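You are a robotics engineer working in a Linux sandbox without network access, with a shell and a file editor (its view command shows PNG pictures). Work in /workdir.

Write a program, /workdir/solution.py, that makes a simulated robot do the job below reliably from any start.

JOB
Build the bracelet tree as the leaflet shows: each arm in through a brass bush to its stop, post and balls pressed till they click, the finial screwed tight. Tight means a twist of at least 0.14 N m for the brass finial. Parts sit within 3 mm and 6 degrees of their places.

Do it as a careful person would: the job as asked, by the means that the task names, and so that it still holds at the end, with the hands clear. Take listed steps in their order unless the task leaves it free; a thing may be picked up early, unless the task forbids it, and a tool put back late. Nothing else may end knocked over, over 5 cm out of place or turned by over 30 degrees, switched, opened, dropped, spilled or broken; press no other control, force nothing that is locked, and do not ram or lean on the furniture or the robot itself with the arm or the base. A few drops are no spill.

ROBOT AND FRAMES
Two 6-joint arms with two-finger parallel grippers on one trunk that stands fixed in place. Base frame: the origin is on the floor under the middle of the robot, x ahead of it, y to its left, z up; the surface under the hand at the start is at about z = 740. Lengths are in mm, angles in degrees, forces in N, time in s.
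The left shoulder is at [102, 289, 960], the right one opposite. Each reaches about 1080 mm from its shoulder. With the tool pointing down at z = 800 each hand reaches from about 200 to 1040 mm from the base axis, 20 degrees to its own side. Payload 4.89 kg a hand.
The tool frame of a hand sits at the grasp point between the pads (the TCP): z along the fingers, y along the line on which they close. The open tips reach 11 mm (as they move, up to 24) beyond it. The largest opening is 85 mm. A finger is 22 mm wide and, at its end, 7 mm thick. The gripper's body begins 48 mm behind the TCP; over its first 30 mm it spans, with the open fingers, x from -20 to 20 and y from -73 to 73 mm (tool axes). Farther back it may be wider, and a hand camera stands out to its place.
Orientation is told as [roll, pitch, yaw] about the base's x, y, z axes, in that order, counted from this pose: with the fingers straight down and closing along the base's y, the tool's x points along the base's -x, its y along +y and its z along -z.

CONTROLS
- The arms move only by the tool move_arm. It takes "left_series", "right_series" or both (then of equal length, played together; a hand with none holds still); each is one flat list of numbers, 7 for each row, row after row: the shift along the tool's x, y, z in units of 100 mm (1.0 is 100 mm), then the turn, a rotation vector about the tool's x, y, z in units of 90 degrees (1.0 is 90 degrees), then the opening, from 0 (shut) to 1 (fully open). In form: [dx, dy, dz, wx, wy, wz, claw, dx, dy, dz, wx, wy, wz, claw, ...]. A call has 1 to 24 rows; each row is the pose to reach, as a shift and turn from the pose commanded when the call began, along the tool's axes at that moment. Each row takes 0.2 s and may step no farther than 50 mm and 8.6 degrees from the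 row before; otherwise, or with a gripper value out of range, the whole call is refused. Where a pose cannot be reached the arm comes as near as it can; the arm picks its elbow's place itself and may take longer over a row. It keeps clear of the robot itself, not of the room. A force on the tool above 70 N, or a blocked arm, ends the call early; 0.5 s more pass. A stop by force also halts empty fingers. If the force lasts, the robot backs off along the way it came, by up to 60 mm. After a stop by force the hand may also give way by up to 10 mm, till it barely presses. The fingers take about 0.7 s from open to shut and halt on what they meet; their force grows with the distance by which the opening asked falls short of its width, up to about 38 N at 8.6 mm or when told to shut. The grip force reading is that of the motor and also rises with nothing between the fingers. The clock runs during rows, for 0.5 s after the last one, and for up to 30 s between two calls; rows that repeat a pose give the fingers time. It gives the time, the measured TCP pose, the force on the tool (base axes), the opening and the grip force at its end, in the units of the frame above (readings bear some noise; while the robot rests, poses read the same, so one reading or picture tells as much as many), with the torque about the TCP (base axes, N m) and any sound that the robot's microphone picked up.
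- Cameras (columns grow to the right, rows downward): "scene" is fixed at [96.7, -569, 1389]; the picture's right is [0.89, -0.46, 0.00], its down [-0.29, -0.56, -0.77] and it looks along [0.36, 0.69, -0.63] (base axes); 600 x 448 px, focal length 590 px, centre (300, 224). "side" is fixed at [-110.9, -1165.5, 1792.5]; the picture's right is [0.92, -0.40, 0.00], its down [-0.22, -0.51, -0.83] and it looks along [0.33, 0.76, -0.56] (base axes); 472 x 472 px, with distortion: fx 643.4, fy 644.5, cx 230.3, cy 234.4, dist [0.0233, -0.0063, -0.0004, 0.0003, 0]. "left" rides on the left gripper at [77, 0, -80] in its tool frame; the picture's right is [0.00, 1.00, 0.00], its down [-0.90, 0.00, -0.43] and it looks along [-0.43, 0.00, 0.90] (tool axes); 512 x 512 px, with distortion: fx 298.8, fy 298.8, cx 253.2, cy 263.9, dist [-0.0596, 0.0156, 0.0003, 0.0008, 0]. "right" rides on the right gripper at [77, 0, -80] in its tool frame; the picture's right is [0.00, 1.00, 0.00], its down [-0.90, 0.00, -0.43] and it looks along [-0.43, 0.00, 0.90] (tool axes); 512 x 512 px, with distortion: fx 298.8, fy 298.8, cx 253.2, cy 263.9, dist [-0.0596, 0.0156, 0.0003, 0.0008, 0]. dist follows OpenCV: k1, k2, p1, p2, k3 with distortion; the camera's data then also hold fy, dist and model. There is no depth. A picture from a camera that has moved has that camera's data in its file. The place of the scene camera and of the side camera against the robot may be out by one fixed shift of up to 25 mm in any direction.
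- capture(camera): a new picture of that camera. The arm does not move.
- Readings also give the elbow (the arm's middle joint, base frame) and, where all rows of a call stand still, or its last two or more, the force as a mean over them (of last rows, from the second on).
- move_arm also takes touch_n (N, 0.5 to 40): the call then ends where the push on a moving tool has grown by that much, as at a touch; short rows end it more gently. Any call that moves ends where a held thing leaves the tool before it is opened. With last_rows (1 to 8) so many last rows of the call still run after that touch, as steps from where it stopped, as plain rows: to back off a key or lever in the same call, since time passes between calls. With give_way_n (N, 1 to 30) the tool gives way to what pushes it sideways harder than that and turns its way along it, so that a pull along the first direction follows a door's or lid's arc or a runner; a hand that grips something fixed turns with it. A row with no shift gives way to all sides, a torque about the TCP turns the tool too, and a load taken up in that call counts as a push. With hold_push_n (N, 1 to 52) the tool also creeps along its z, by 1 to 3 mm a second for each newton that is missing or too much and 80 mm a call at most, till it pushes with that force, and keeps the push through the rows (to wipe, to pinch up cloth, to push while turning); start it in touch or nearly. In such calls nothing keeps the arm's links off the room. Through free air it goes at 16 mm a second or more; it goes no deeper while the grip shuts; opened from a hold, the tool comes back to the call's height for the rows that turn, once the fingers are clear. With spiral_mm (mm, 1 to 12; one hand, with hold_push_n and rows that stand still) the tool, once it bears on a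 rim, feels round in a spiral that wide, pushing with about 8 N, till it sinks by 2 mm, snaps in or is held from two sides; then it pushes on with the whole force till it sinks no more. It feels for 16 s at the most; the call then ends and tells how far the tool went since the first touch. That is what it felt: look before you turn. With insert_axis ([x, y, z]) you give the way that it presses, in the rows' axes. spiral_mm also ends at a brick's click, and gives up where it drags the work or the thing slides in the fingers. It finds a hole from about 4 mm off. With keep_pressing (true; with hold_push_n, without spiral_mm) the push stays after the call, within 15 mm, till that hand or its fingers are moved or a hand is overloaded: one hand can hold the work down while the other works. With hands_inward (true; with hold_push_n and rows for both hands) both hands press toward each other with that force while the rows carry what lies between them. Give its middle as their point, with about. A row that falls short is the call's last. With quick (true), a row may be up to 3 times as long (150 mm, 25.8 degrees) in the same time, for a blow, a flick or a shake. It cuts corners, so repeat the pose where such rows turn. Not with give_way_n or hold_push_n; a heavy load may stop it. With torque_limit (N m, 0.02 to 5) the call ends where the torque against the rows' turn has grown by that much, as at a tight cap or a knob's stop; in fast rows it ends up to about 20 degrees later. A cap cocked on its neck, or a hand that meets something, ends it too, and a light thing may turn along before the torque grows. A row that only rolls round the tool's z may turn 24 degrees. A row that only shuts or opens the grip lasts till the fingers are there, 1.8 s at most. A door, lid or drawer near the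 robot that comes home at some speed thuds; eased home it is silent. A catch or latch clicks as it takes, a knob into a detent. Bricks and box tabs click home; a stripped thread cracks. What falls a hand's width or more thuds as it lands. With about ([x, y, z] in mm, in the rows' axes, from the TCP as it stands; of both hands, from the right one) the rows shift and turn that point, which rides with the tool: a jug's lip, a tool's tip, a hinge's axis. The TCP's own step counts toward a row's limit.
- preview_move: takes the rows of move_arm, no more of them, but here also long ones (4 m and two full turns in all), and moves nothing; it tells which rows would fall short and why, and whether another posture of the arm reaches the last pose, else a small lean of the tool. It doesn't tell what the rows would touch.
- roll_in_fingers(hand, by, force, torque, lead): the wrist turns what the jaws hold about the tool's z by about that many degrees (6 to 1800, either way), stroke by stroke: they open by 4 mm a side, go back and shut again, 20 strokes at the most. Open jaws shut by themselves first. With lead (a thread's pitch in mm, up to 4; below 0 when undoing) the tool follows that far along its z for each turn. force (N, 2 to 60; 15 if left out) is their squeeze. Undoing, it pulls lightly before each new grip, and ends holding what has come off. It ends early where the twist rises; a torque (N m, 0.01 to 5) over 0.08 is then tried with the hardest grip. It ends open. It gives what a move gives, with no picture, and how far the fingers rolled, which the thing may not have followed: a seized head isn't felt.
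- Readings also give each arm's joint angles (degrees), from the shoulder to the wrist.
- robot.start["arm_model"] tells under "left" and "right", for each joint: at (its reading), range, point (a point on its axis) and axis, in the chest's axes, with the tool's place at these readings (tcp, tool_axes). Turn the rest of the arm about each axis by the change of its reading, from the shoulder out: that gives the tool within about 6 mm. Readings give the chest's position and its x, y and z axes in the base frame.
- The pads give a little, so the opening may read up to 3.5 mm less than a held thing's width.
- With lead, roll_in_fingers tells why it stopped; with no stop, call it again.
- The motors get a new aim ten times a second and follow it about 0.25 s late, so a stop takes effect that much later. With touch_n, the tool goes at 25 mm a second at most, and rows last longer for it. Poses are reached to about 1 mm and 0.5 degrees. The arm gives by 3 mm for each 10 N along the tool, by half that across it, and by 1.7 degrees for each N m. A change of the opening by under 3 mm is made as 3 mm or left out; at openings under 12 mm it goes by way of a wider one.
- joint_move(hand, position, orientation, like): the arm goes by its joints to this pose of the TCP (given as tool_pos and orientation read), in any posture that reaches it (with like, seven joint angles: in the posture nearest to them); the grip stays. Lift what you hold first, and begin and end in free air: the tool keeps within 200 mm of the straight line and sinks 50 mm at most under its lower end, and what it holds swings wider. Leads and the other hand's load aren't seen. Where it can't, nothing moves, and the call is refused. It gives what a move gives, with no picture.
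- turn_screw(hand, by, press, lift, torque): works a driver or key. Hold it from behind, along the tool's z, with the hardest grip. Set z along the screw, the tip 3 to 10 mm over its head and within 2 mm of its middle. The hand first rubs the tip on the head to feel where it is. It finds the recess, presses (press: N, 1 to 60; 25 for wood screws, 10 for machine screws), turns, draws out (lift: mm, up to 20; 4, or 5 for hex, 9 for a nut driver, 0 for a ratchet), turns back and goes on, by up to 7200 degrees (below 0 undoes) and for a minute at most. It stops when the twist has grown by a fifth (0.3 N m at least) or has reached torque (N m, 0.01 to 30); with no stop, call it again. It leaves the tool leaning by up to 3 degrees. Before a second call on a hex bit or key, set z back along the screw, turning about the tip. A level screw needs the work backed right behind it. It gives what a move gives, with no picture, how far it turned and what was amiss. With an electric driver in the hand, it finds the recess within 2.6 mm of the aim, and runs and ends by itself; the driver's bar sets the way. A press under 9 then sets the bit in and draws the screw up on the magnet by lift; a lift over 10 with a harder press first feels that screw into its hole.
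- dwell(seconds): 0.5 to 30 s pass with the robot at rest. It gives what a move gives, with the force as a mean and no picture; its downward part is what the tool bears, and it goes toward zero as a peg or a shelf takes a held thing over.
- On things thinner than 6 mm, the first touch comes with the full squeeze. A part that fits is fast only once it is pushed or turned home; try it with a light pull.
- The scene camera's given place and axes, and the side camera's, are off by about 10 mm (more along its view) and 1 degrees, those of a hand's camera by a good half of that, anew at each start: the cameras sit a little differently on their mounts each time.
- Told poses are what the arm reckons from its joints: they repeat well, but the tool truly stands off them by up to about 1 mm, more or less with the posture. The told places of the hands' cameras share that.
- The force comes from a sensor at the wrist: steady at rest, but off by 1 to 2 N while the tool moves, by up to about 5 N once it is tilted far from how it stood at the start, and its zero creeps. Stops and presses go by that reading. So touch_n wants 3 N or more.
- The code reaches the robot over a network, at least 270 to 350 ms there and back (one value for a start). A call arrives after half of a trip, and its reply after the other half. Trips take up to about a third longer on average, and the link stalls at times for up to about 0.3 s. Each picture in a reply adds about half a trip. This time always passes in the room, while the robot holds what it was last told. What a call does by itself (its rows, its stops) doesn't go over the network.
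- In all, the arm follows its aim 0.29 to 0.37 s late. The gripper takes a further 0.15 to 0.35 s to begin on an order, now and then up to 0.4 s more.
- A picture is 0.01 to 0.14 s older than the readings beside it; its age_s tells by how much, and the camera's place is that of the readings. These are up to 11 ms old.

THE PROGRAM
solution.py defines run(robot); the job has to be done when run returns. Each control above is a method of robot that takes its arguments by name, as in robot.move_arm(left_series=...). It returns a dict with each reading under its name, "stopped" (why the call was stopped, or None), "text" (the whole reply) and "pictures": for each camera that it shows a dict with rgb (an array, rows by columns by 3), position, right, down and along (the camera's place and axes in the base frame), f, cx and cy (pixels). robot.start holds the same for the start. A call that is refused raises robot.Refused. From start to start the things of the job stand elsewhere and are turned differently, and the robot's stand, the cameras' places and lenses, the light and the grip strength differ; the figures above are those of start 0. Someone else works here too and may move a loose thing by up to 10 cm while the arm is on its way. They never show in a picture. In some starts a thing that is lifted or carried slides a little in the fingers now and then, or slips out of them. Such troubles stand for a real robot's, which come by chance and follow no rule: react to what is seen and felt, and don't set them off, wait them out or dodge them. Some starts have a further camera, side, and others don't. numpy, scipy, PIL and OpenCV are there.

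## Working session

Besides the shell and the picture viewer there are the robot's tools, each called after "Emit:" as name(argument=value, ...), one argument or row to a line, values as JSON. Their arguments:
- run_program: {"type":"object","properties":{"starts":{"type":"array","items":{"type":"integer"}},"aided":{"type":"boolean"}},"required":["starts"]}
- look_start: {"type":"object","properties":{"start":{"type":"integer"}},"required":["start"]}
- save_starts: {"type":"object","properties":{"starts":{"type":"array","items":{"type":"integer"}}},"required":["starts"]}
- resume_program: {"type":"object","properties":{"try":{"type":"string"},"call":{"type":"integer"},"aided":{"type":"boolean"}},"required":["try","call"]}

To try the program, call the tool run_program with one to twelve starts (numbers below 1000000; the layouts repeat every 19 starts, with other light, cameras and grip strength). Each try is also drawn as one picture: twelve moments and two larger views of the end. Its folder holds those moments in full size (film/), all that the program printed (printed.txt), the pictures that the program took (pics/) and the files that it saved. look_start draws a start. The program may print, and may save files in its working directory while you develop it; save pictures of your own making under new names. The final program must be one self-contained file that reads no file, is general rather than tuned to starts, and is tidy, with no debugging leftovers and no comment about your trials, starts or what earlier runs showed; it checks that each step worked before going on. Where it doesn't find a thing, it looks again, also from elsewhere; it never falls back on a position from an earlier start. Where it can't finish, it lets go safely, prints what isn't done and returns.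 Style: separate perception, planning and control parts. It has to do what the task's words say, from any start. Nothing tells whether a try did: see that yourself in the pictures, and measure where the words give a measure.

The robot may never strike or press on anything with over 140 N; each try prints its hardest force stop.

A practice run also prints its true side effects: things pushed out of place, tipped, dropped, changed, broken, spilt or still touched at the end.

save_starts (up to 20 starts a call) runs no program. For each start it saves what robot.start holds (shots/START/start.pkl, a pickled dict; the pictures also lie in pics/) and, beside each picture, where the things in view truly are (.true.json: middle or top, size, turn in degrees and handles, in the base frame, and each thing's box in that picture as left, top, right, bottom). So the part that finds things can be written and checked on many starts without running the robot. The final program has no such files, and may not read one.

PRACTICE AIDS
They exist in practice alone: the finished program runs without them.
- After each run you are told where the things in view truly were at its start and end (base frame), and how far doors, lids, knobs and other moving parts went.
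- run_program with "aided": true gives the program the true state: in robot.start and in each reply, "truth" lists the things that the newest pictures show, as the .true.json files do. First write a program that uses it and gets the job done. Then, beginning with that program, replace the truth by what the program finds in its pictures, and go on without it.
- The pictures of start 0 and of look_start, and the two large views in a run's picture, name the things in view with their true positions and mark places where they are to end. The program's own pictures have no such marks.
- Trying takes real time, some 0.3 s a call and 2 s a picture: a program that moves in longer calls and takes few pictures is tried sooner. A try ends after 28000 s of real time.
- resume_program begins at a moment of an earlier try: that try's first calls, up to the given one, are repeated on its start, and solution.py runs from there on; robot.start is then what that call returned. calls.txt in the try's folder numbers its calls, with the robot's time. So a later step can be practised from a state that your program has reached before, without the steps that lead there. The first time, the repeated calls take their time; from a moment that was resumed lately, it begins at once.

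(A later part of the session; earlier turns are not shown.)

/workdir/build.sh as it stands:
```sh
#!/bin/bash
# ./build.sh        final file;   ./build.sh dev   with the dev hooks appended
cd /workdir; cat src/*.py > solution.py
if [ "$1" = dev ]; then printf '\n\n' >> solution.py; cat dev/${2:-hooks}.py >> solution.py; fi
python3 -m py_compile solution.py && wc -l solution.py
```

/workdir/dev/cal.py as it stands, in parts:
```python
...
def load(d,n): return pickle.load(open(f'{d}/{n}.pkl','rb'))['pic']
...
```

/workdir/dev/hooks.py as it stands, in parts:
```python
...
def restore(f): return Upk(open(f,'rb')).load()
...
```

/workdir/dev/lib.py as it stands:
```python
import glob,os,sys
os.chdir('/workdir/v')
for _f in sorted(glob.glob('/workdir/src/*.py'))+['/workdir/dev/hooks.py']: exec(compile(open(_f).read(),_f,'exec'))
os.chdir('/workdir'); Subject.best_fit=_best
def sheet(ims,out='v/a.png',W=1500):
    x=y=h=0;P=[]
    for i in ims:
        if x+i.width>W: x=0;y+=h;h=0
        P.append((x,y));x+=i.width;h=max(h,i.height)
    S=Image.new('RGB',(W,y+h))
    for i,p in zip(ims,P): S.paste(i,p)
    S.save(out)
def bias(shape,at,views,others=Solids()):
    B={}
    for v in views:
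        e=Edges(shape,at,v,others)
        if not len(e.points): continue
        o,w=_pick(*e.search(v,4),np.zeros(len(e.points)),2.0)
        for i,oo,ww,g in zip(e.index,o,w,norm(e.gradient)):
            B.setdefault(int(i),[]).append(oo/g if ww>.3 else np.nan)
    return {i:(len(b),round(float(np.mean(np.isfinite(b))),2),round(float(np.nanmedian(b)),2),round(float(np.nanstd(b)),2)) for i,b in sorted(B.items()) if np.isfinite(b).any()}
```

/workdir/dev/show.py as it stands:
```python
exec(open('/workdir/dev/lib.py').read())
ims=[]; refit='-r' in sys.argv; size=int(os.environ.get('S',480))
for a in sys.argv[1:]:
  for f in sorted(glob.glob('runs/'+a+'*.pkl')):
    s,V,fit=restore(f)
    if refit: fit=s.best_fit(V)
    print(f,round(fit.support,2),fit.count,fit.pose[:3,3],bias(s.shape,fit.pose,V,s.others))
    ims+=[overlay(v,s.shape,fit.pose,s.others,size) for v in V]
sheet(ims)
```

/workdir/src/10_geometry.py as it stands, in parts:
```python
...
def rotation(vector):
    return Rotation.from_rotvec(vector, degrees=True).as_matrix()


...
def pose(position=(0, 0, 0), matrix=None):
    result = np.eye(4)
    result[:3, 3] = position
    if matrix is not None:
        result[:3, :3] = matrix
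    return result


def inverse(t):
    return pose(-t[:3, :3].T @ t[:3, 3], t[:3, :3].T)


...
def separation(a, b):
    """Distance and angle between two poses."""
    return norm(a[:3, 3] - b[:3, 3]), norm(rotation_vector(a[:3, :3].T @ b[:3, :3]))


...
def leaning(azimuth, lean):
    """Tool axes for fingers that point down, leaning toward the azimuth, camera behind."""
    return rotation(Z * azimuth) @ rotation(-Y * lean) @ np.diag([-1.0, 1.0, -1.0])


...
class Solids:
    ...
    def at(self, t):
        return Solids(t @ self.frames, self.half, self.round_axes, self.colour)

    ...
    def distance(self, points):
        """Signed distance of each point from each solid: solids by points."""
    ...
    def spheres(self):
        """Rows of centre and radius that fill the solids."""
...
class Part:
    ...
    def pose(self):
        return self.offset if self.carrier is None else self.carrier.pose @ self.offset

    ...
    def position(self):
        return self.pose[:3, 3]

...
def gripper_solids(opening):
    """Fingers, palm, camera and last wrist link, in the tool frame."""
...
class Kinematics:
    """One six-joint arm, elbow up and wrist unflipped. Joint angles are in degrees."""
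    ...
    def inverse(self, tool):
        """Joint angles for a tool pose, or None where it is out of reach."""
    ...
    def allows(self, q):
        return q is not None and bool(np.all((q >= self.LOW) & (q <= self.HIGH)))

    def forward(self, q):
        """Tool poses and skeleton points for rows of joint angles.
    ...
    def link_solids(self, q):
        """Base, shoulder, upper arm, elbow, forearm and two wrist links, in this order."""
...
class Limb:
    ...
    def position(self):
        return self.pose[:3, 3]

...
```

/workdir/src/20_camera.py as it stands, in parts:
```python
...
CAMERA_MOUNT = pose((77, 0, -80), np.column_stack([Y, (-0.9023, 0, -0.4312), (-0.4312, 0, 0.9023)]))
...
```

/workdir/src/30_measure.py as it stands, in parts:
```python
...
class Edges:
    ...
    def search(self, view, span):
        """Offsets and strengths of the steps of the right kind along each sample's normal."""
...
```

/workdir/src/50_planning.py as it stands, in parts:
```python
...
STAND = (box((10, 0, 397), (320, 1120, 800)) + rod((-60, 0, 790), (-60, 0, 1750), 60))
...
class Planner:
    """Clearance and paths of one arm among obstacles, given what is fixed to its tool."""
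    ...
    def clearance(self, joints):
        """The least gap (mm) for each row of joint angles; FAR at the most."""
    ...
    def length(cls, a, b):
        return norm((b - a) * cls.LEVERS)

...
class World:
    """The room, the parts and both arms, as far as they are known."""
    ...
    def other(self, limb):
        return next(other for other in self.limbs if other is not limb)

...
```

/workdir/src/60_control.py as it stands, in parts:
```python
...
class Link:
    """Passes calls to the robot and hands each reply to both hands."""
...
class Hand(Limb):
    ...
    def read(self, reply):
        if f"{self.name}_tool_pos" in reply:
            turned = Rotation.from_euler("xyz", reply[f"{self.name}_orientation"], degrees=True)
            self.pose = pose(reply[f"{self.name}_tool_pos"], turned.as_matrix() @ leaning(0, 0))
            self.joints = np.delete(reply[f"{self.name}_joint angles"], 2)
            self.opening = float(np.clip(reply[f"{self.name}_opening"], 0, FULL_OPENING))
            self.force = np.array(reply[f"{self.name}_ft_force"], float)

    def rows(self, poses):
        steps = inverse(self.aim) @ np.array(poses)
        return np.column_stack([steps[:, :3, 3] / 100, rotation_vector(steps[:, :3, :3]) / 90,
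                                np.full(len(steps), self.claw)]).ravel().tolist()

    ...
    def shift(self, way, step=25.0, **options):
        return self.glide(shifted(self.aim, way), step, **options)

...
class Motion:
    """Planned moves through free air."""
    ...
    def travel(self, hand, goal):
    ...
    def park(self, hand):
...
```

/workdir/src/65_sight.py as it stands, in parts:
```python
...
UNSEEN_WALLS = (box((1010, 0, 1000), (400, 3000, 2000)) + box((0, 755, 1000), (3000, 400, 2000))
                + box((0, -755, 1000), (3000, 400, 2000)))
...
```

```bash
cd /workdir; sed "s/, 'truth'.*//" runs/015_start0/printed.txt | cut -c1-900
```

```text
{'stopped': None, 'text': 'right hand would fall short: row 6, 7 (row 6: joint 3 at its end (1 is at the shoulder); short by 55.0 mm and 0.0 degrees; no clear posture reaches the last pose from here)', 'right hand would fall short': 'row 6, 7 (row 6: joint 3 at its end (1 is at the shoulder); short by 55.0 mm and 0.0 degrees; no clear posture reaches the last pose from here)'
{'stopped': None, 'text': 'every row is in reach', 'every row is in reach': ''
{'stopped': None, 'text': 'right hand would fall short: row 5 (row 5: the arm would meet the other arm; short by 48.0 mm and 12.0 degrees; no clear posture reaches the last pose from here; it does with the tool turned by [-2.0, 8.0, -12.0] degrees about the base axes)', 'right hand would fall short': 'row 5 (row 5: the arm would meet the other arm; short by 48.0 mm and 12.0 degrees; no clear posture reaches the last pose from here; it does with the tool turned by [-2.0, 8.0, -12.0] degrees about the base axes)'
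{'stopped': None, 'text': 'every row is in reach', 'every row is in reach': ''
{'stopped': None, 'text': 'right hand would fall short: row 4, 5, 6, 7, 8, 9, 10, 11, 12 (row 4: joint 3 at its end (1 is at the shoulder); short by 31.0 mm and 0.0 degrees; no clear posture reaches the last pose from here)', 'right hand would fall short': 'row 4, 5, 6, 7, 8, 9, 10, 11, 12 (row 4: joint 3 at its end (1 is at the shoulder); short by 31.0 mm and 0.0 degrees; no clear posture reaches the last pose from here)'
['Refused', 'start']
```

```bash
cd /workdir; cat > dev/p1.py <<'EOF'
import pickle,re,time
np.set_printoptions(precision=1,suppress=True,linewidth=200)
def run(robot):
    L=Link(robot); W=World(L.hands); W.room,W.litter_height=UNSEEN_WALLS,285; M=Motion(W); rng=np.random.default_rng(int(abs(L.hands[0].position[0]*10))); D=[]
    for h in L.hands: h.shift(Z*max(1120-h.position[2],0))
    def preview(h,Q):
        T=h.kinematics.forward(Q)[0]
        try: t=robot.preview_move(**{h.name+'_series':h.rows(list(T))})['text']
        except robot.Refused as e: return -1,str(e)
        m=re.search(r'\(row (\d+): ([^;]*);',t)
        return (int(m[1])-1,m[2]) if m else (None,'')
    for h in L.hands:
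        o=W.other(h); s=o.kinematics.side
        for g in (None,pose((400,s*20,1120),leaning(-s*90,50)),pose((520,s*60,1100),leaning(-s*30,0)),pose((330,0,1100),leaning(-s*80,20))):
            try:
                M.park(h); M.park(o)
                if g is not None: M.travel(o,g)
                else: M.travel(h,pose((450,-s*150,1150),leaning(0,0)))
            except Setback as e: print(e); continue
            n=0
            while n<45:
                tool=pose(rng.uniform((150,-300,790),(600,300,1400)),leaning(rng.uniform(-180,180),rng.uniform(0,85))@rotation(Z*rng.uniform(-90,90)))
                q=h.kinematics.inverse(tool)
                if not h.kinematics.allows(q): continue
                P=Planner(h.kinematics,gripper_solids(85),STAND+o.solids)
                if P.clearance(q[None])[0]>30: continue
                Q=np.linspace(h.joints,q,25); k,why=preview(h,Q[1:]); n+=1
                if k==-1: continue
                if k is None: D.append((h.name,o.joints,q,None,'')); continue
                Q=np.concatenate([np.linspace(h.joints,Q[k],17)[:-1],np.linspace(Q[k],Q[k+1],9)]); k2,why2=preview(h,Q[1:])
                if k2 is not None and k2>=0: D.append((h.name,o.joints,Q[k2],Q[k2+1],why2))
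    pickle.dump(D,open('self.pkl','wb')); print(len(D))
EOF
./build.sh dev p1
```

```text
2137 solution.py
```

Emit:
run_program(
  starts=[0,15],
)

```text
start 0: the program ran to its end; ended at 257 s after 610 calls; force stops 0; side effects: none; picture: runs/016_start0/film.png
truly, at the start (base frame, mm): weighted tree foot middle [568.0, 107.0, 755.0], turned 10.0 degrees; square collar middle [387.0, 165.0, 748.0], turned -68.0 degrees; cross arm middle [381.0, 460.0, 765.0], turned -94.0 degrees; cross arm middle [378.0, 418.0, 765.0], turned -94.0 degrees; cross arm middle [375.0, 377.0, 765.0], turned -94.0 degrees; cross arm middle [372.0, 336.0, 765.0], turned -94.0 degrees; cross arm middle [369.0, 293.0, 765.0], turned -94.0 degrees; tree post middle [355.0, -37.0, 755.0], turned -93.0 degrees; end ball middle [259.0, -121.0, 758.0], turned -99.0 degrees; end ball middle [249.0, -180.0, 758.0], turned -99.0 degrees; end ball middle [323.0, -131.0, 758.0], turned -99.0 degrees; end ball middle [313.0, -191.0, 758.0], turned -99.0 degrees; end ball middle [387.0, -142.0, 758.0], turned -99.0 degrees; brass finial middle [377.0, -201.0, 765.0], turned -99.0 degrees; arm rest board middle [381.0, 377.0, 752.0], turned -94.0 degrees; leaflet middle [767.0, 174.0, 873.0], turned -90.0 degrees
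truly, at the end (base frame, mm): weighted tree foot middle [568.0, 107.0, 755.0], turned 10.0 degrees; square collar middle [387.0, 165.0, 748.0], turned -68.0 degrees; cross arm middle [381.0, 460.0, 765.0], turned -94.0 degrees; cross arm middle [378.0, 418.0, 765.0], turned -94.0 degrees; cross arm middle [375.0, 377.0, 765.0], turned -94.0 degrees; cross arm middle [372.0, 336.0, 765.0], turned -94.0 degrees; cross arm middle [369.0, 293.0, 765.0], turned -94.0 degrees; tree post middle [355.0, -37.0, 755.0], turned -93.0 degrees; end ball middle [259.0, -121.0, 758.0], turned -99.0 degrees; end ball middle [249.0, -180.0, 758.0], turned -99.0 degrees; end ball middle [323.0, -131.0, 758.0], turned -99.0 degrees; end ball middle [313.0, -191.0, 758.0], turned -99.0 degrees; end ball middle [387.0, -142.0, 758.0], turned -99.0 degrees; brass finial middle [377.0, -201.0, 765.0], turned -99.0 degrees; knob board middle [318.0, -161.0, 747.0], turned -99.0 degrees; blue plug middle [444.0, -382.0, 747.0], turned -90.0 degrees
357

start 15: the program ran to its end; ended at 295 s after 623 calls; force stops 0; side effects: none; picture: runs/016_start15/film.png
truly, at the start (base frame, mm): weighted tree foot middle [320.0, 30.0, 755.0], turned 18.0 degrees; square collar middle [549.0, -23.0, 748.0], turned -106.0 degrees; cross arm middle [365.0, 370.0, 765.0], turned -122.0 degrees; cross arm middle [343.0, 335.0, 765.0], turned -122.0 degrees; cross arm middle [320.0, 299.0, 765.0], turned -122.0 degrees; cross arm middle [299.0, 265.0, 765.0], turned -122.0 degrees; cross arm middle [276.0, 228.0, 765.0], turned -122.0 degrees; tree post middle [350.0, -118.0, 755.0], turned -94.0 degrees; end ball middle [254.0, -216.0, 758.0], turned -102.0 degrees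; end ball middle [242.0, -275.0, 758.0], turned -102.0 degrees; end ball middle [317.0, -229.0, 758.0], turned -102.0 degrees; end ball middle [305.0, -288.0, 758.0], turned -102.0 degrees; end ball middle [381.0, -243.0, 758.0], turned -102.0 degrees; brass finial middle [369.0, -301.0, 765.0], turned -102.0 degrees; leaflet middle [730.0, -58.0, 873.0], turned -79.0 degrees; knob board middle [311.0, -259.0, 747.0], turned -102.0 degrees
truly, at the end (base frame, mm): weighted tree foot middle [320.0, 30.0, 755.0], turned 18.0 degrees; square collar middle [549.0, -23.0, 748.0], turned -106.0 degrees; cross arm middle [365.0, 370.0, 765.0], turned -122.0 degrees; cross arm middle [343.0, 335.0, 765.0], turned -122.0 degrees; cross arm middle [320.0, 299.0, 765.0], turned -122.0 degrees; cross arm middle [299.0, 265.0, 765.0], turned -122.0 degrees; cross arm middle [276.0, 228.0, 765.0], turned -122.0 degrees; tree post middle [350.0, -118.0, 755.0], turned -94.0 degrees; end ball middle [254.0, -216.0, 758.0], turned -102.0 degrees; end ball middle [242.0, -275.0, 758.0], turned -102.0 degrees; end ball middle [317.0, -229.0, 758.0], turned -102.0 degrees; end ball middle [305.0, -288.0, 758.0], turned -102.0 degrees; end ball middle [381.0, -243.0, 758.0], turned -102.0 degrees; brass finial middle [369.0, -301.0, 765.0], turned -102.0 degrees; knob board middle [311.0, -259.0, 747.0], turned -102.0 degrees
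357
```

```bash
cd /workdir; cat > dev/s1.py <<'EOF'
exec(open('/workdir/dev/lib.py').read())
import collections
D=sum((pickle.load(open(f'runs/016_start{s}/self.pkl','rb')) for s in (0,15)),[])
print(collections.Counter(d[4] for d in D))
K={'left':Kinematics((102,289,960)),'right':Kinematics((102,-289,960))}
names=['base','shoulder','upper','elbow','fore','w1','w2','palm','w3','box','bracket','cam']+['fin']*8
def solids(h,q): return K[h].link_solids(q)+gripper_solids(85).at(K[h].forward(q)[0][0])
def pair(h,q,O):
    S=solids(h,q); best=(1e9,)
    for i in range(1,len(S)):
        sp=S[[i]].spheres(); d=O.distance(sp[:,:3])-sp[:,3]; j=d.min(1).argmin()
        best=min(best,(d.min(),i,j))
    return best
R=collections.defaultdict(list)
for h,qo,q0,q1,why in D:
    o='left' if h=='right' else 'right'
    if q1 is None: 
        for n,O in (('ok other',solids(o,qo)),('ok stand',STAND)):
            g=pair(h,q0,O)
            if g[0]<25: R[n,names[g[1]],names[g[2]] if 'other' in n else g[2]].append(round(g[0]))
        continue
    O=solids(o,qo) if 'other arm' in why else STAND
    if 'joint' in why: continue
    g=pair(h,(q0+q1)/2,O); R[why[14:],names[g[1]],names[g[2]] if 'other arm' in why else g[2]].append(round(g[0]))
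for k in sorted(R,key=str): print(k,len(R[k]),np.percentile(R[k],(0,25,50,75,100)).round().astype(int))
EOF
python3 dev/s1.py
```

```text
Counter({'the arm would meet the other arm': 424, '': 245, "the arm would meet the robot's body": 25, 'joint 6 at its end (1 is at the shoulder)': 18, 'joint 3 at its end (1 is at the shoulder)': 2})
("meet the robot's body", 'elbow', np.int64(1)) 5 [-76 -66 -59   7  56]
("meet the robot's body", 'fin', np.int64(0)) 2 [ 4 11 18 26 33]
("meet the robot's body", 'shoulder', np.int64(1)) 6 [75 75 75 76 82]
("meet the robot's body", 'upper', np.int64(1)) 2 [65 68 70 73 76]
("meet the robot's body", 'w1', np.int64(1)) 8 [13 28 61 74 92]
("meet the robot's body", 'w2', np.int64(1)) 1 [58 58 58 58 58]
("meet the robot's body", 'w3', np.int64(1)) 1 [64 64 64 64 64]
('meet the other arm', 'cam', 'base') 6 [-75 -58 -28   6  23]
('meet the other arm', 'cam', 'shoulder') 1 [-10 -10 -10 -10 -10]
('meet the other arm', 'cam', 'w1') 9 [-54 -30 -18  14  32]
('meet the other arm', 'elbow', 'bracket') 1 [-62 -62 -62 -62 -62]
('meet the other arm', 'elbow', 'fin') 1 [-58 -58 -58 -58 -58]
('meet the other arm', 'elbow', 'w1') 1 [-56 -56 -56 -56 -56]
('meet the other arm', 'elbow', 'w3') 1 [-51 -51 -51 -51 -51]
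('meet the other arm', 'fin', 'base') 1 [29 29 29 29 29]
('meet the other arm', 'fin', 'fore') 7 [-43 -35 -29 -28 -26]
('meet the other arm', 'fin', 'w1') 25 [-50 -37 -23 -10  75]
('meet the other arm', 'fin', 'w3') 1 [-9 -9 -9 -9 -9]
('meet the other arm', 'fore', 'box') 7 [-45 -38 -33 -22 -15]
('meet the other arm', 'fore', 'cam') 3 [-40 -38 -35 -26 -16]
('meet the other arm', 'fore', 'fin') 20 [-49 -37 -32 -28 -18]
('meet the other arm', 'fore', 'fore') 1 [-24 -24 -24 -24 -24]
('meet the other arm', 'fore', 'palm') 3 [-48 -48 -47 -42 -38]
('meet the other arm', 'fore', 'w1') 3 [-37 -36 -34 -32 -30]
('meet the other arm', 'fore', 'w2') 35 [-73 -67 -59 -44  73]
('meet the other arm', 'fore', 'w3') 77 [-74 -57 -52 -45  -7]
('meet the other arm', 'palm', 'fore') 8 [-55 -53 -52 -49 -38]
('meet the other arm', 'palm', 'w1') 5 [-55 -53 -53 -52 -51]
('meet the other arm', 'w1', 'base') 4 [-35 -32 -30 -30 -28]
('meet the other arm', 'w1', 'box') 3 [-47 -46 -45 -44 -44]
('meet the other arm', 'w1', 'cam') 6 [-52 -46 -40 -36 -11]
('meet the other arm', 'w1', 'fin') 13 [-52 -48 -44 -39 -19]
('meet the other arm', 'w1', 'palm') 12 [-53 -51 -48 -40 -27]
('meet the other arm', 'w1', 'upper') 1 [-84 -84 -84 -84 -84]
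('meet the other arm', 'w1', 'w1') 11 [-87 -81 -71 -68 -53]
('meet the other arm', 'w1', 'w2') 34 [-85 -74 -58 -46 -20]
('meet the other arm', 'w1', 'w3') 38 [-80 -66 -56 -44  -5]
('meet the other arm', 'w2', 'base') 2 [-36 -25 -14  -2   9]
('meet the other arm', 'w2', 'elbow') 2 [-99 -97 -96 -94 -92]
('meet the other arm', 'w2', 'fore') 13 [-83 -78 -75 -65 -56]
('meet the other arm', 'w2', 'upper') 1 [-14 -14 -14 -14 -14]
('meet the other arm', 'w2', 'w1') 21 [-80 -74 -68 -59 -34]
('meet the other arm', 'w2', 'w2') 5 [-78 -64 -64 -50 -44]
('meet the other arm', 'w2', 'w3') 2 [-66 -59 -52 -44 -37]
('meet the other arm', 'w3', 'base') 2 [-73 -65 -58 -50 -42]
('meet the other arm', 'w3', 'elbow') 1 [-89 -89 -89 -89 -89]
('meet the other arm', 'w3', 'fore') 17 [-77 -58 -56 -42 -36]
('meet the other arm', 'w3', 'w1') 19 [-72 -70 -58 -40 -30]
('meet the other arm', 'w3', 'w2') 1 [-82 -82 -82 -82 -82]
('ok other', 'box', 'fin') 1 [8 8 8 8 8]
('ok other', 'box', 'fore') 1 [-36 -36 -36 -36 -36]
('ok other', 'box', 'w2') 1 [-12 -12 -12 -12 -12]
('ok other', 'bracket', 'cam') 1 [-5 -5 -5 -5 -5]
('ok other', 'bracket', 'fore') 1 [-38 -38 -38 -38 -38]
('ok other', 'bracket', 'shoulder') 1 [-49 -49 -49 -49 -49]
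('ok other', 'bracket', 'w1') 1 [-44 -44 -44 -44 -44]
('ok other', 'cam', 'base') 1 [-23 -23 -23 -23 -23]
('ok other', 'cam', 'fin') 1 [-2 -2 -2 -2 -2]
('ok other', 'cam', 'shoulder') 1 [-20 -20 -20 -20 -20]
('ok other', 'cam', 'w1') 1 [-24 -24 -24 -24 -24]
('ok other', 'elbow', 'bracket') 1 [-65 -65 -65 -65 -65]
('ok other', 'elbow', 'elbow') 1 [4 4 4 4 4]
('ok other', 'elbow', 'fin') 1 [-52 -52 -52 -52 -52]
('ok other', 'elbow', 'upper') 1 [-13 -13 -13 -13 -13]
('ok other', 'elbow', 'w1') 2 [-53 -35 -16   2  20]
('ok other', 'elbow', 'w3') 1 [-57 -57 -57 -57 -57]
('ok other', 'fin', 'base') 2 [-11  -4   2   8  15]
('ok other', 'fin', 'cam') 1 [-13 -13 -13 -13 -13]
('ok other', 'fin', 'fin') 2 [-14 -14 -13 -12 -12]
('ok other', 'fin', 'fore') 6 [-46 -14  -8   5  25]
('ok other', 'fin', 'w1') 8 [-49 -44 -38 -15   9]
('ok other', 'fin', 'w2') 4 [-51 -49 -25   4  23]
('ok other', 'fin', 'w3') 1 [-16 -16 -16 -16 -16]
('ok other', 'fore', 'box') 4 [-41 -41 -20   6  20]
('ok other', 'fore', 'cam') 1 [7 7 7 7 7]
('ok other', 'fore', 'fin') 10 [-43 -38 -32 -11  -2]
('ok other', 'fore', 'palm') 4 [-54 -52 -49 -47 -46]
('ok other', 'fore', 'w2') 10 [-82 -53 -42 -38  -8]
('ok other', 'fore', 'w3') 17 [-71 -54 -47 -33  20]
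('ok other', 'palm', 'fore') 2 [-55 -54 -54 -53 -52]
('ok other', 'palm', 'w1') 6 [-57 -56 -54 -50 -46]
('ok other', 'w1', 'box') 1 [-46 -46 -46 -46 -46]
('ok other', 'w1', 'bracket') 1 [-49 -49 -49 -49 -49]
('ok other', 'w1', 'cam') 4 [-45 -32 -26 -18  -2]
('ok other', 'w1', 'fin') 10 [-45 -44 -40 -28   8]
('ok other', 'w1', 'fore') 1 [-57 -57 -57 -57 -57]
('ok other', 'w1', 'palm') 6 [-56 -52 -48 -44 -34]
('ok other', 'w1', 'shoulder') 1 [-49 -49 -49 -49 -49]
('ok other', 'w1', 'upper') 2 [-63 -60 -56 -52 -49]
('ok other', 'w1', 'w1') 8 [-77 -71 -54 -39 -26]
('ok other', 'w1', 'w2') 7 [-80 -52 -37 -28 -17]
('ok other', 'w1', 'w3') 13 [-74 -67 -61 -46 -11]
('ok other', 'w2', 'base') 2 [-69 -51 -33 -15   3]
('ok other', 'w2', 'cam') 1 [-49 -49 -49 -49 -49]
('ok other', 'w2', 'elbow') 3 [-76 -38   1   2   4]
('ok other', 'w2', 'fin') 1 [-29 -29 -29 -29 -29]
('ok other', 'w2', 'fore') 6 [-61 -59 -48 -26   4]
('ok other', 'w2', 'palm') 2 [-54 -52 -49 -46 -44]
('ok other', 'w2', 'shoulder') 1 [-40 -40 -40 -40 -40]
('ok other', 'w2', 'upper') 8 [-50 -34 -22   2  25]
('ok other', 'w2', 'w1') 8 [-76 -59 -48 -38   6]
('ok other', 'w2', 'w2') 6 [-84 -65 -52 -47 -31]
('ok other', 'w2', 'w3') 1 [-68 -68 -68 -68 -68]
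('ok other', 'w3', 'cam') 1 [-10 -10 -10 -10 -10]
('ok other', 'w3', 'fore') 11 [-74 -70 -64 -34  12]
('ok other', 'w3', 'shoulder') 1 [-90 -90 -90 -90 -90]
('ok other', 'w3', 'upper') 1 [-29 -29 -29 -29 -29]
('ok other', 'w3', 'w1') 12 [-72 -60 -48 -42 -14]
('ok other', 'w3', 'w3') 5 [-67 -51 -40 -40 -37]
('ok stand', 'cam', np.int64(0)) 1 [12 12 12 12 12]
('ok stand', 'elbow', np.int64(1)) 20 [-117  -12    4   18   25]
('ok stand', 'upper', np.int64(1)) 1 [-33 -33 -33 -33 -33]
('ok stand', 'w1', np.int64(1)) 1 [-19 -19 -19 -19 -19]
('ok stand', 'w2', np.int64(1)) 6 [-44 -36 -14   7  13]
('ok stand', 'w3', np.int64(1)) 1 [19 19 19 19 19]
```

```bash
cd /workdir; cat > dev/s2.py <<'EOF'
exec(open('/workdir/dev/s1.py').read().split('R=collections')[0])
A,k,n=restore('runs/014_start15/ck_02_112.pkl'); l,r=A.hands
print(l.joints,r.joints,r.position,r.aim[:3,3]); g=pair('right',r.joints,l.solids); print(g,names[g[1]],names[g[2]],pair('right',r.joints,STAND))
print(r.kinematics.forward(r.joints)[1][0])
for h,qo,q0,q1,why in D:
    if 'body' in why:
        T,S=K[h].forward(q0); print(h,q0.round(),'elbow',S[0,3].round(),'w',S[0,5].round(),S[0,6].round(),'tcp',T[0,:3,3].round(),'cam',(T[0]@CAMERA_MOUNT)[:3,3].round())
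EOF
python3 dev/s2.py
```

```text
Counter({'the arm would meet the other arm': 424, '': 245, "the arm would meet the robot's body": 25, 'joint 6 at its end (1 is at the shoulder)': 18, 'joint 3 at its end (1 is at the shoulder)': 2})
[-41.2 -33.7 109.2  75.2  90.1 -41.2] [ 63.2  39.7  79.1  73.3 125.2 150.5] [309.8  63.1 887.4] [298.65  96.86 912.55]
(np.float64(37.32809913985918), 8, np.int64(1)) w3 shoulder (np.float64(30.98058990748521), 2, np.int64(1))
[[  59.9  -419.8   960.1 ]
 [ -59.71 -359.38  960.1 ]
 [  62.7  -117.07 1287.09]
 [ 182.3  -177.48 1287.09]
 [ 337.18  129.13 1098.25]
 [ 217.58  189.55 1098.25]
 [ 249.18  252.11 1026.92]]
left [ 34.  -5.  95.  93. 151.  29.] elbow [  71.  310. 1383.] w [ 324.  -19. 1386.] [ 407.  -74. 1392.] tcp [ 529.   99. 1275.] cam [ 424.   62. 1277.]
left [ 73.  12.  58.  62. 115.  72.] elbow [ 127.  207. 1376.] w [ 104. -183. 1514.] [ 132. -278. 1500.] tcp [ 221. -220. 1283.] cam [ 120. -232. 1327.]
left [ 38.  -3. 119. 136. 147.  59.] elbow [  87.  301. 1385.] w [ 281.  -22. 1211.] [ 355.  -80. 1245.] tcp [ 515.   50. 1120.] cam [ 425.  -10. 1096.]
left [ 74.  -3.  81.  21. 137. 163.] elbow [  95.  312. 1384.] w [  75.  -93. 1467.] [  91. -146. 1384.] tcp [ 221.   36. 1292.] cam [ 171.  -54. 1252.]
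right [ 68.  -3.  72.  42. 135. 149.] elbow [  93. -312. 1384.] w [ 103.   77. 1527.] [ 136.  160. 1482.] tcp [ 267.   26. 1329.] cam [ 215.  124. 1325.]
right [ 58. -27. 115. 104. 147.  43.] elbow [  -1. -451. 1339.] w [  96.  -49. 1349.] [ 147.   32. 1376.] tcp [ 338.  -46. 1251.] cam [ 229.  -41. 1234.]
right [ 83.  -1. 100.  82. 139.  87.] elbow [ 101. -296. 1385.] w [  19.  105. 1322.] [  31.  200. 1293.] tcp [ 205.  130. 1140.] cam [  94.  139. 1137.]
right [ 78.  21.  48.  57. 142.  79.] elbow [ 132. -141. 1357.] w [  75.  244. 1499.] [  94.  340. 1478.] tcp [ 276.  271. 1334.] cam [ 165.  276. 1326.]
right [ 32. -15. 118. 102. 147.  64.] elbow [   9. -348. 1370.] w [ 259.  -30. 1281.] [ 343.   23. 1279.] tcp [ 450. -150. 1149.] cam [ 365.  -80. 1135.]
right [ 33.   8. 121. 139. 147.  76.] elbow [ 153. -255. 1381.] w [ 332.   23. 1132.] [ 414.   78. 1148.] tcp [ 544.  -80. 1019.] cam [472.   1. 996.]
right [ 65. -25. 102.  96. 122.  39.] elbow [  28. -450. 1346.] w [  66.  -47. 1434.] [ 106.   39. 1467.] tcp [ 250.   48. 1273.] cam [ 145.   18. 1294.]
left [ 70.   2.  70.  26. 128.  58.] elbow [ 107.  275. 1385.] w [ 107. -121. 1506.] [ 131. -186. 1435.] tcp [ 226.   -8. 1302.] cam [ 127.  -30. 1347.]
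left [ 51.  46.  74.  81. 157.  97.] elbow [ 294.   53. 1257.] w [ 404. -294. 1061.] [ 453. -354.  997.] tcp [ 588. -167.  924.] cam [ 496. -219.  888.]
left [ 33.  20. 109. 117. 149.  77.] elbow [ 225.  208. 1359.] w [ 405.  -72. 1112.] [ 487. -126. 1091.] tcp [579.  61. 968.] cam [502. -16. 949.]
left [ 82.  -1. 110.  89. 148. 148.] elbow [ 101.  294. 1385.] w [  18.  -90. 1255.] [  30. -183. 1220.] tcp [ 228. -112. 1100.] cam [ 148. -187. 1085.]
left [ 41.  -1. 153. 158.  94. 103.] elbow [  98.  293. 1385.] w [ 149.   73. 1038.] [ 224.    8. 1048.] tcp [255.   5. 808.] cam [209. -62. 884.]
left [ -50.  -40.  140.   46.   53. -135.] elbow [ -72.   80. 1286.] w [ 278.  291. 1216.] [ 315.  336. 1135.] tcp [ 326.  122. 1022.] cam [293. 225. 996.]
left [ 44.  -7.  89.  18. 139.  67.] elbow [  63.  327. 1382.] w [ 249.  -39. 1440.] [ 282.  -71. 1351.] tcp [ 305.  159. 1278.] cam [ 221.   92. 1304.]
left [ 44.  26. 126. 148. 146.  65.] elbow [ 236.  157. 1341.] w [274. -67. 995.] [ 345. -137.  987.] tcp [477.  13. 852.] cam [380. -39. 841.]
right [ 49.  14. 135. 151.  75. -58.] elbow [ 167. -214. 1373.] w [ 198.   27. 1038.] [ 263.  103. 1041.] tcp [219. 150. 807.] cam [255.  63. 866.]
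right [ 72.  -1.  76.  87. 139.  19.] elbow [  99. -300. 1385.] w [  90.  102. 1488.] [ 121.  194. 1509.] tcp [ 305.  169. 1354.] cam [ 207.  119. 1371.]
right [ 50. -46. 135. 152. 146.  66.] elbow [ -93. -524. 1256.] w [  54. -137. 1261.] [  83. -102. 1350.] tcp [ 315. -137. 1289.] cam [ 232.  -71. 1254.]
right [ 75.  -2.  93. 143. 136. -17.] elbow [  98. -303. 1385.] w [  69.  110. 1379.] [  85.  170. 1458.] tcp [ 286.  254. 1354.] cam [ 220.  166. 1340.]
right [-28. -38. 134.  71.  87.  55.] elbow [-130. -165. 1294.] w [ 277. -231. 1253.] [ 357. -274. 1212.] tcp [ 275. -216.  992.] cam [ 297. -161. 1086.]
right [-44. -37. 128.  43.  86.  67.] elbow [ -81. -112. 1301.] w [ 294. -288. 1295.] [ 343. -335. 1221.] tcp [ 227. -199. 1058.] cam [ 302. -182. 1138.]
```

View /workdir/start0/pics/000_side.png

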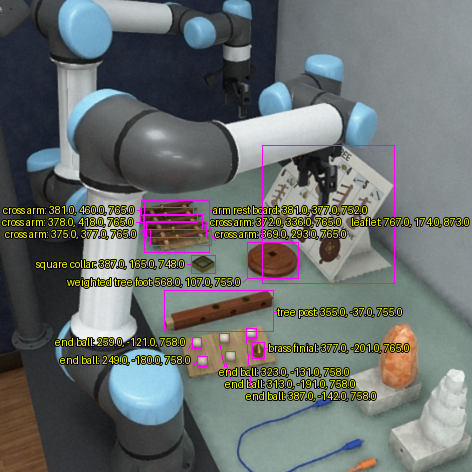

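```bash
cd /workdir; cat > dev/p1.py <<'EOF'
import pickle,re,time
np.set_printoptions(precision=1,suppress=True,linewidth=200)
def run(robot):
    L=Link(robot); W=World(L.hands); W.room,W.litter_height=UNSEEN_WALLS,285; M=Motion(W); rng=np.random.default_rng(int(abs(L.hands[0].position[0]*10))); D=[]
    for h in L.hands: h.shift(Z*max(1120-h.position[2],0))
    for h in L.hands:
        o=W.other(h); s=o.kinematics.side
        for g in (None,None,pose((400,s*20,1120),leaning(-s*90,50)),pose((520,s*60,1100),leaning(-s*30,0)),pose((330,0,1100),leaning(-s*80,20))):
            try:
                M.park(h); M.park(o)
                if g is not None: M.travel(o,g)
                else: M.travel(h,pose((450,-s*150,1150),leaning(0,0)))
            except Setback as e: print(e); continue
            n=0; P=Planner(h.kinematics,gripper_solids(85),STAND+o.solids); P.FAR=150.; P.SELF_MARGIN=-30
            while n<80:
                tool=pose(rng.uniform((150,-300,790),(600,300,1400)),leaning(rng.uniform(-180,180),rng.uniform(0,85))@rotation(Z*rng.uniform(-90,90)))
                q=h.kinematics.inverse(tool)
                if not h.kinematics.allows(q): continue
                Q=np.linspace(h.joints,q,2+int(P.length(h.joints,q)/14)); c=P.clearance(Q)
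                if c.min()>0 and n%4: continue
                k=int(np.argmax(c<70)) if c.min()<70 else max(len(Q)-14,1)
                if k<1: continue
                Q=np.concatenate([np.linspace(Q[0],Q[k],9)[1:-1],Q[k:k+17]]); n+=1
                try: t=robot.preview_move(**{h.name+'_series':h.rows(list(h.kinematics.forward(Q)[0]))})['text']
                except robot.Refused as e: continue
                D.append((h.name,o.joints,h.joints,Q,t))
    pickle.dump(D,open('self.pkl','wb')); print(len(D))
EOF
./build.sh dev p1
```

```text
2132 solution.py
```

Emit:
run_program(
  starts=[0],
  aided=true,
)

```text
start 0: the program ran to its end; ended at 366 s after 823 calls; force stops 0; side effects: none; picture: runs/017_start0/film.png
truly, at the start (base frame, mm): weighted tree foot middle [568.0, 107.0, 755.0], turned 10.0 degrees; square collar middle [387.0, 165.0, 748.0], turned -68.0 degrees; cross arm middle [381.0, 460.0, 765.0], turned -94.0 degrees; cross arm middle [378.0, 418.0, 765.0], turned -94.0 degrees; cross arm middle [375.0, 377.0, 765.0], turned -94.0 degrees; cross arm middle [372.0, 336.0, 765.0], turned -94.0 degrees; cross arm middle [369.0, 293.0, 765.0], turned -94.0 degrees; tree post middle [355.0, -37.0, 755.0], turned -93.0 degrees; end ball middle [259.0, -121.0, 758.0], turned -99.0 degrees; end ball middle [249.0, -180.0, 758.0], turned -99.0 degrees; end ball middle [323.0, -131.0, 758.0], turned -99.0 degrees; end ball middle [313.0, -191.0, 758.0], turned -99.0 degrees; end ball middle [387.0, -142.0, 758.0], turned -99.0 degrees; brass finial middle [377.0, -201.0, 765.0], turned -99.0 degrees; arm rest board middle [381.0, 377.0, 752.0], turned -94.0 degrees; leaflet middle [767.0, 174.0, 873.0], turned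 -90.0 degrees
truly, at the end (base frame, mm): weighted tree foot middle [568.0, 107.0, 755.0], turned 10.0 degrees; square collar middle [387.0, 165.0, 748.0], turned -68.0 degrees; cross arm middle [381.0, 460.0, 765.0], turned -94.0 degrees; cross arm middle [378.0, 418.0, 765.0], turned -94.0 degrees; cross arm middle [375.0, 377.0, 765.0], turned -94.0 degrees; cross arm middle [372.0, 336.0, 765.0], turned -94.0 degrees; cross arm middle [369.0, 293.0, 765.0], turned -94.0 degrees; tree post middle [355.0, -37.0, 755.0], turned -93.0 degrees; end ball middle [259.0, -121.0, 758.0], turned -99.0 degrees; end ball middle [249.0, -180.0, 758.0], turned -99.0 degrees; end ball middle [323.0, -131.0, 758.0], turned -99.0 degrees; end ball middle [313.0, -191.0, 758.0], turned -99.0 degrees; end ball middle [387.0, -142.0, 758.0], turned -99.0 degrees; brass finial middle [377.0, -201.0, 765.0], turned -99.0 degrees; knob board middle [318.0, -161.0, 747.0], turned -99.0 degrees; blue plug middle [444.0, -382.0, 747.0], turned -90.0 degrees
800
```

```bash
cd /workdir; cat > dev/s3.py <<'EOF'
exec(open('/workdir/dev/s1.py').read().split('R=collections')[0])
import re
D=pickle.load(open('runs/017_start0/self.pkl','rb')); R=collections.defaultdict(list); SH=[]; OUT=[]
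for h,qo,qs,Q,t in D:
    o='left' if h=='right' else 'right'; m=re.search(r'\(row (\d+): ([^;]*); short by ([\d.]+) mm and ([\d.]+) deg',t)
    Q=np.vstack([qs,Q])
    if not m: OUT.append((h,qo,Q,None,'')); continue
    k,why,d,a=int(m[1]),m[2],float(m[3]),float(m[4]); SH.append((d,a))
    if 'joint' in why: continue
    F=np.linspace(Q[0],Q[k],400); T=K[h].forward(F)[0]; e=np.array([separation(x,T[-1]) for x in T]); i=(np.abs(e[:,0]-d)+5*np.abs(e[:,1]-a)).argmin()
    OUT.append((h,qo,Q,F[i],why))
    g=pair(h,F[i],solids(o,qo) if 'other arm' in why else STAND)
    R[why[14:],names[g[1]],names[g[2]] if 'other arm' in why else int(g[2])].append(round(g[0]))
    if 'body' in why: print(h,F[i].round(),d,a,e[i],g)
SH=np.array(SH); print(len(SH),np.percentile(SH,(0,10,50,90),axis=0))
for k in sorted(R,key=str):
    if len(R[k])>3: print(k,len(R[k]),np.percentile(R[k],(0,25,50,75,100)).round().astype(int))
pickle.dump(OUT,open('v/self.pkl','wb'))
EOF
python3 dev/s3.py
```

```text
Counter({'the arm would meet the other arm': 424, '': 245, "the arm would meet the robot's body": 25, 'joint 6 at its end (1 is at the shoulder)': 18, 'joint 3 at its end (1 is at the shoulder)': 2})
left [ 33.  -5.  95.  93. 150.  29.] 11.0 3.0 [11.27  3.08] (np.float64(74.88681492250927), 1, np.int64(1))
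left [ 47.  40.  52.  28. 147. -91.] 4.0 2.0 [3.57 1.93] (np.float64(71.87057416525059), 2, np.int64(1))
left [ 70. -10.  95. 133. 118. -16.] 7.0 1.0 [6.98 1.1 ] (np.float64(49.236121011468754), 5, np.int64(1))
left [ -7. -32. 141.  86.  88. -97.] 18.0 5.0 [18.7   5.05] (np.float64(15.644125578917226), 3, np.int64(1))
left [ 74.   1.  77.  81. 126.  93.] 7.0 1.0 [7.09 1.04] (np.float64(86.59201340360838), 5, np.int64(1))
left [ 79.   6.  91.  76. 150.  33.] 5.0 1.0 [4.51 0.97] (np.float64(94.40109975734975), 5, np.int64(1))
left [-14. -28. 108.  55.  76.  79.] 1.0 89.0 [73.97 89.13] (np.float64(-10.308113817997025), 3, np.int64(1))
right [ 51.  30.  78. 101. 147.  34.] 8.0 1.0 [7.17 1.35] (np.float64(63.67798744439304), 2, np.int64(1))
right [ 69.  -1.  77.  46. 131. 110.] 8.0 2.0 [6.99 1.98] (np.float64(98.73662999465759), 5, np.int64(1))
right [ 71.  -9.  86.  61. 139.  56.] 7.0 1.0 [6.96 1.31] (np.float64(41.1754507548294), 5, np.int64(1))
right [   5.  -35.  133.   68.   83. -128.] 11.0 5.0 [10.57  5.1 ] (np.float64(56.840137661806295), 2, np.int64(1))
right [ 60. -10.  95.  92. 147.  65.] 3.0 1.0 [3.65 0.68] (np.float64(100.0), 1, np.int64(0))
right [ -26.  -46.  128.   51.   82. -103.] 3.0 1.0 [2.49 1.04] (np.float64(-60.384160462119155), 3, np.int64(1))
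249 [[ 1.   0. ]
 [ 3.   0. ]
 [ 6.   1. ]
 [ 9.  35.6]]
("meet the robot's body", 'w1', 1) 5 [41 49 87 94 99]
('meet the other arm', 'cam', 'base') 5 [-62 -58 -19  -1  17]
('meet the other arm', 'fore', 'box') 18 [-43 -32 -26 -24 -11]
('meet the other arm', 'fore', 'fin') 17 [-47 -38 -31 -28  -4]
('meet the other arm', 'fore', 'w1') 4 [-59 -49 -46 -40 -24]
('meet the other arm', 'fore', 'w2') 8 [-70 -58 -50 -39 -30]
('meet the other arm', 'fore', 'w3') 26 [-80 -58 -52 -48   4]
('meet the other arm', 'palm', 'fore') 4 [-55 -51 -49 -43 -29]
('meet the other arm', 'w1', 'fin') 22 [-51 -46 -43 -39  13]
('meet the other arm', 'w1', 'palm') 9 [-55 -52 -51 -46 -42]
('meet the other arm', 'w1', 'w2') 12 [-86 -78 -72 -56 -48]
('meet the other arm', 'w1', 'w3') 21 [-76 -68 -62 -51 -19]
('meet the other arm', 'w2', 'fore') 5 [-69 -68 -59 -59 -57]
('meet the other arm', 'w2', 'upper') 4 [-27 -10   2  14  32]
('meet the other arm', 'w2', 'w1') 6 [-73 -65 -61 -58 -48]
('meet the other arm', 'w2', 'w2') 4 [-82 -68 -64 -56 -33]
('meet the other arm', 'w3', 'fore') 4 [-62 -62 -58 -53 -53]
('meet the other arm', 'w3', 'w1') 11 [-68 -64 -58 -52 -50]
```

```bash
cd /workdir; S=490 python3 dev/show.py 014_start0/fit_0084 014_start0/fit_0301 014_start4/fit_0106_004 014_start12/fit_0210 | cut -c1-400
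```

```text
runs/014_start0/fit_0084_002_foot.pkl 0.53 445 [568.45 105.44 768.65] {0: (175, 0.67, -0.22, 0.57), 1: (149, 0.6, -0.54, 0.83), 2: (120, 0.77, -0.08, 0.45)}
runs/014_start0/fit_0301_016_post.pkl 0.53 367 [567.49 107.87 770.19] {0: (146, 0.95, -0.08, 0.22), 13: (44, 0.64, 0.08, 0.43), 16: (36, 0.97, 0.14, 0.23)}
runs/014_start4/fit_0106_004_post.pkl 0.56 312 [539.55  -2.55 813.84] {0: (165, 0.79, -0.14, 0.5), 1: (80, 0.65, 0.1, 0.6), 4: (19, 0.68, -0.04, 0.55), 14: (22, 0.73, 0.36, 0.5)}
runs/014_start12/fit_0210_010_post.pkl 0.54 515 [496.45 -53.79 770.24] {0: (155, 0.99, -0.2, 0.27), 3: (39, 0.03, 1.27, 0.0), 4: (22, 1.0, 0.1, 0.09), 7: (22, 1.0, 0.18, 0.11), 12: (78, 0.05, 1.53, 0.09), 13: (44, 1.0, 0.03, 0.31), 16: (44, 0.93, 0.2, 0.18)}
```

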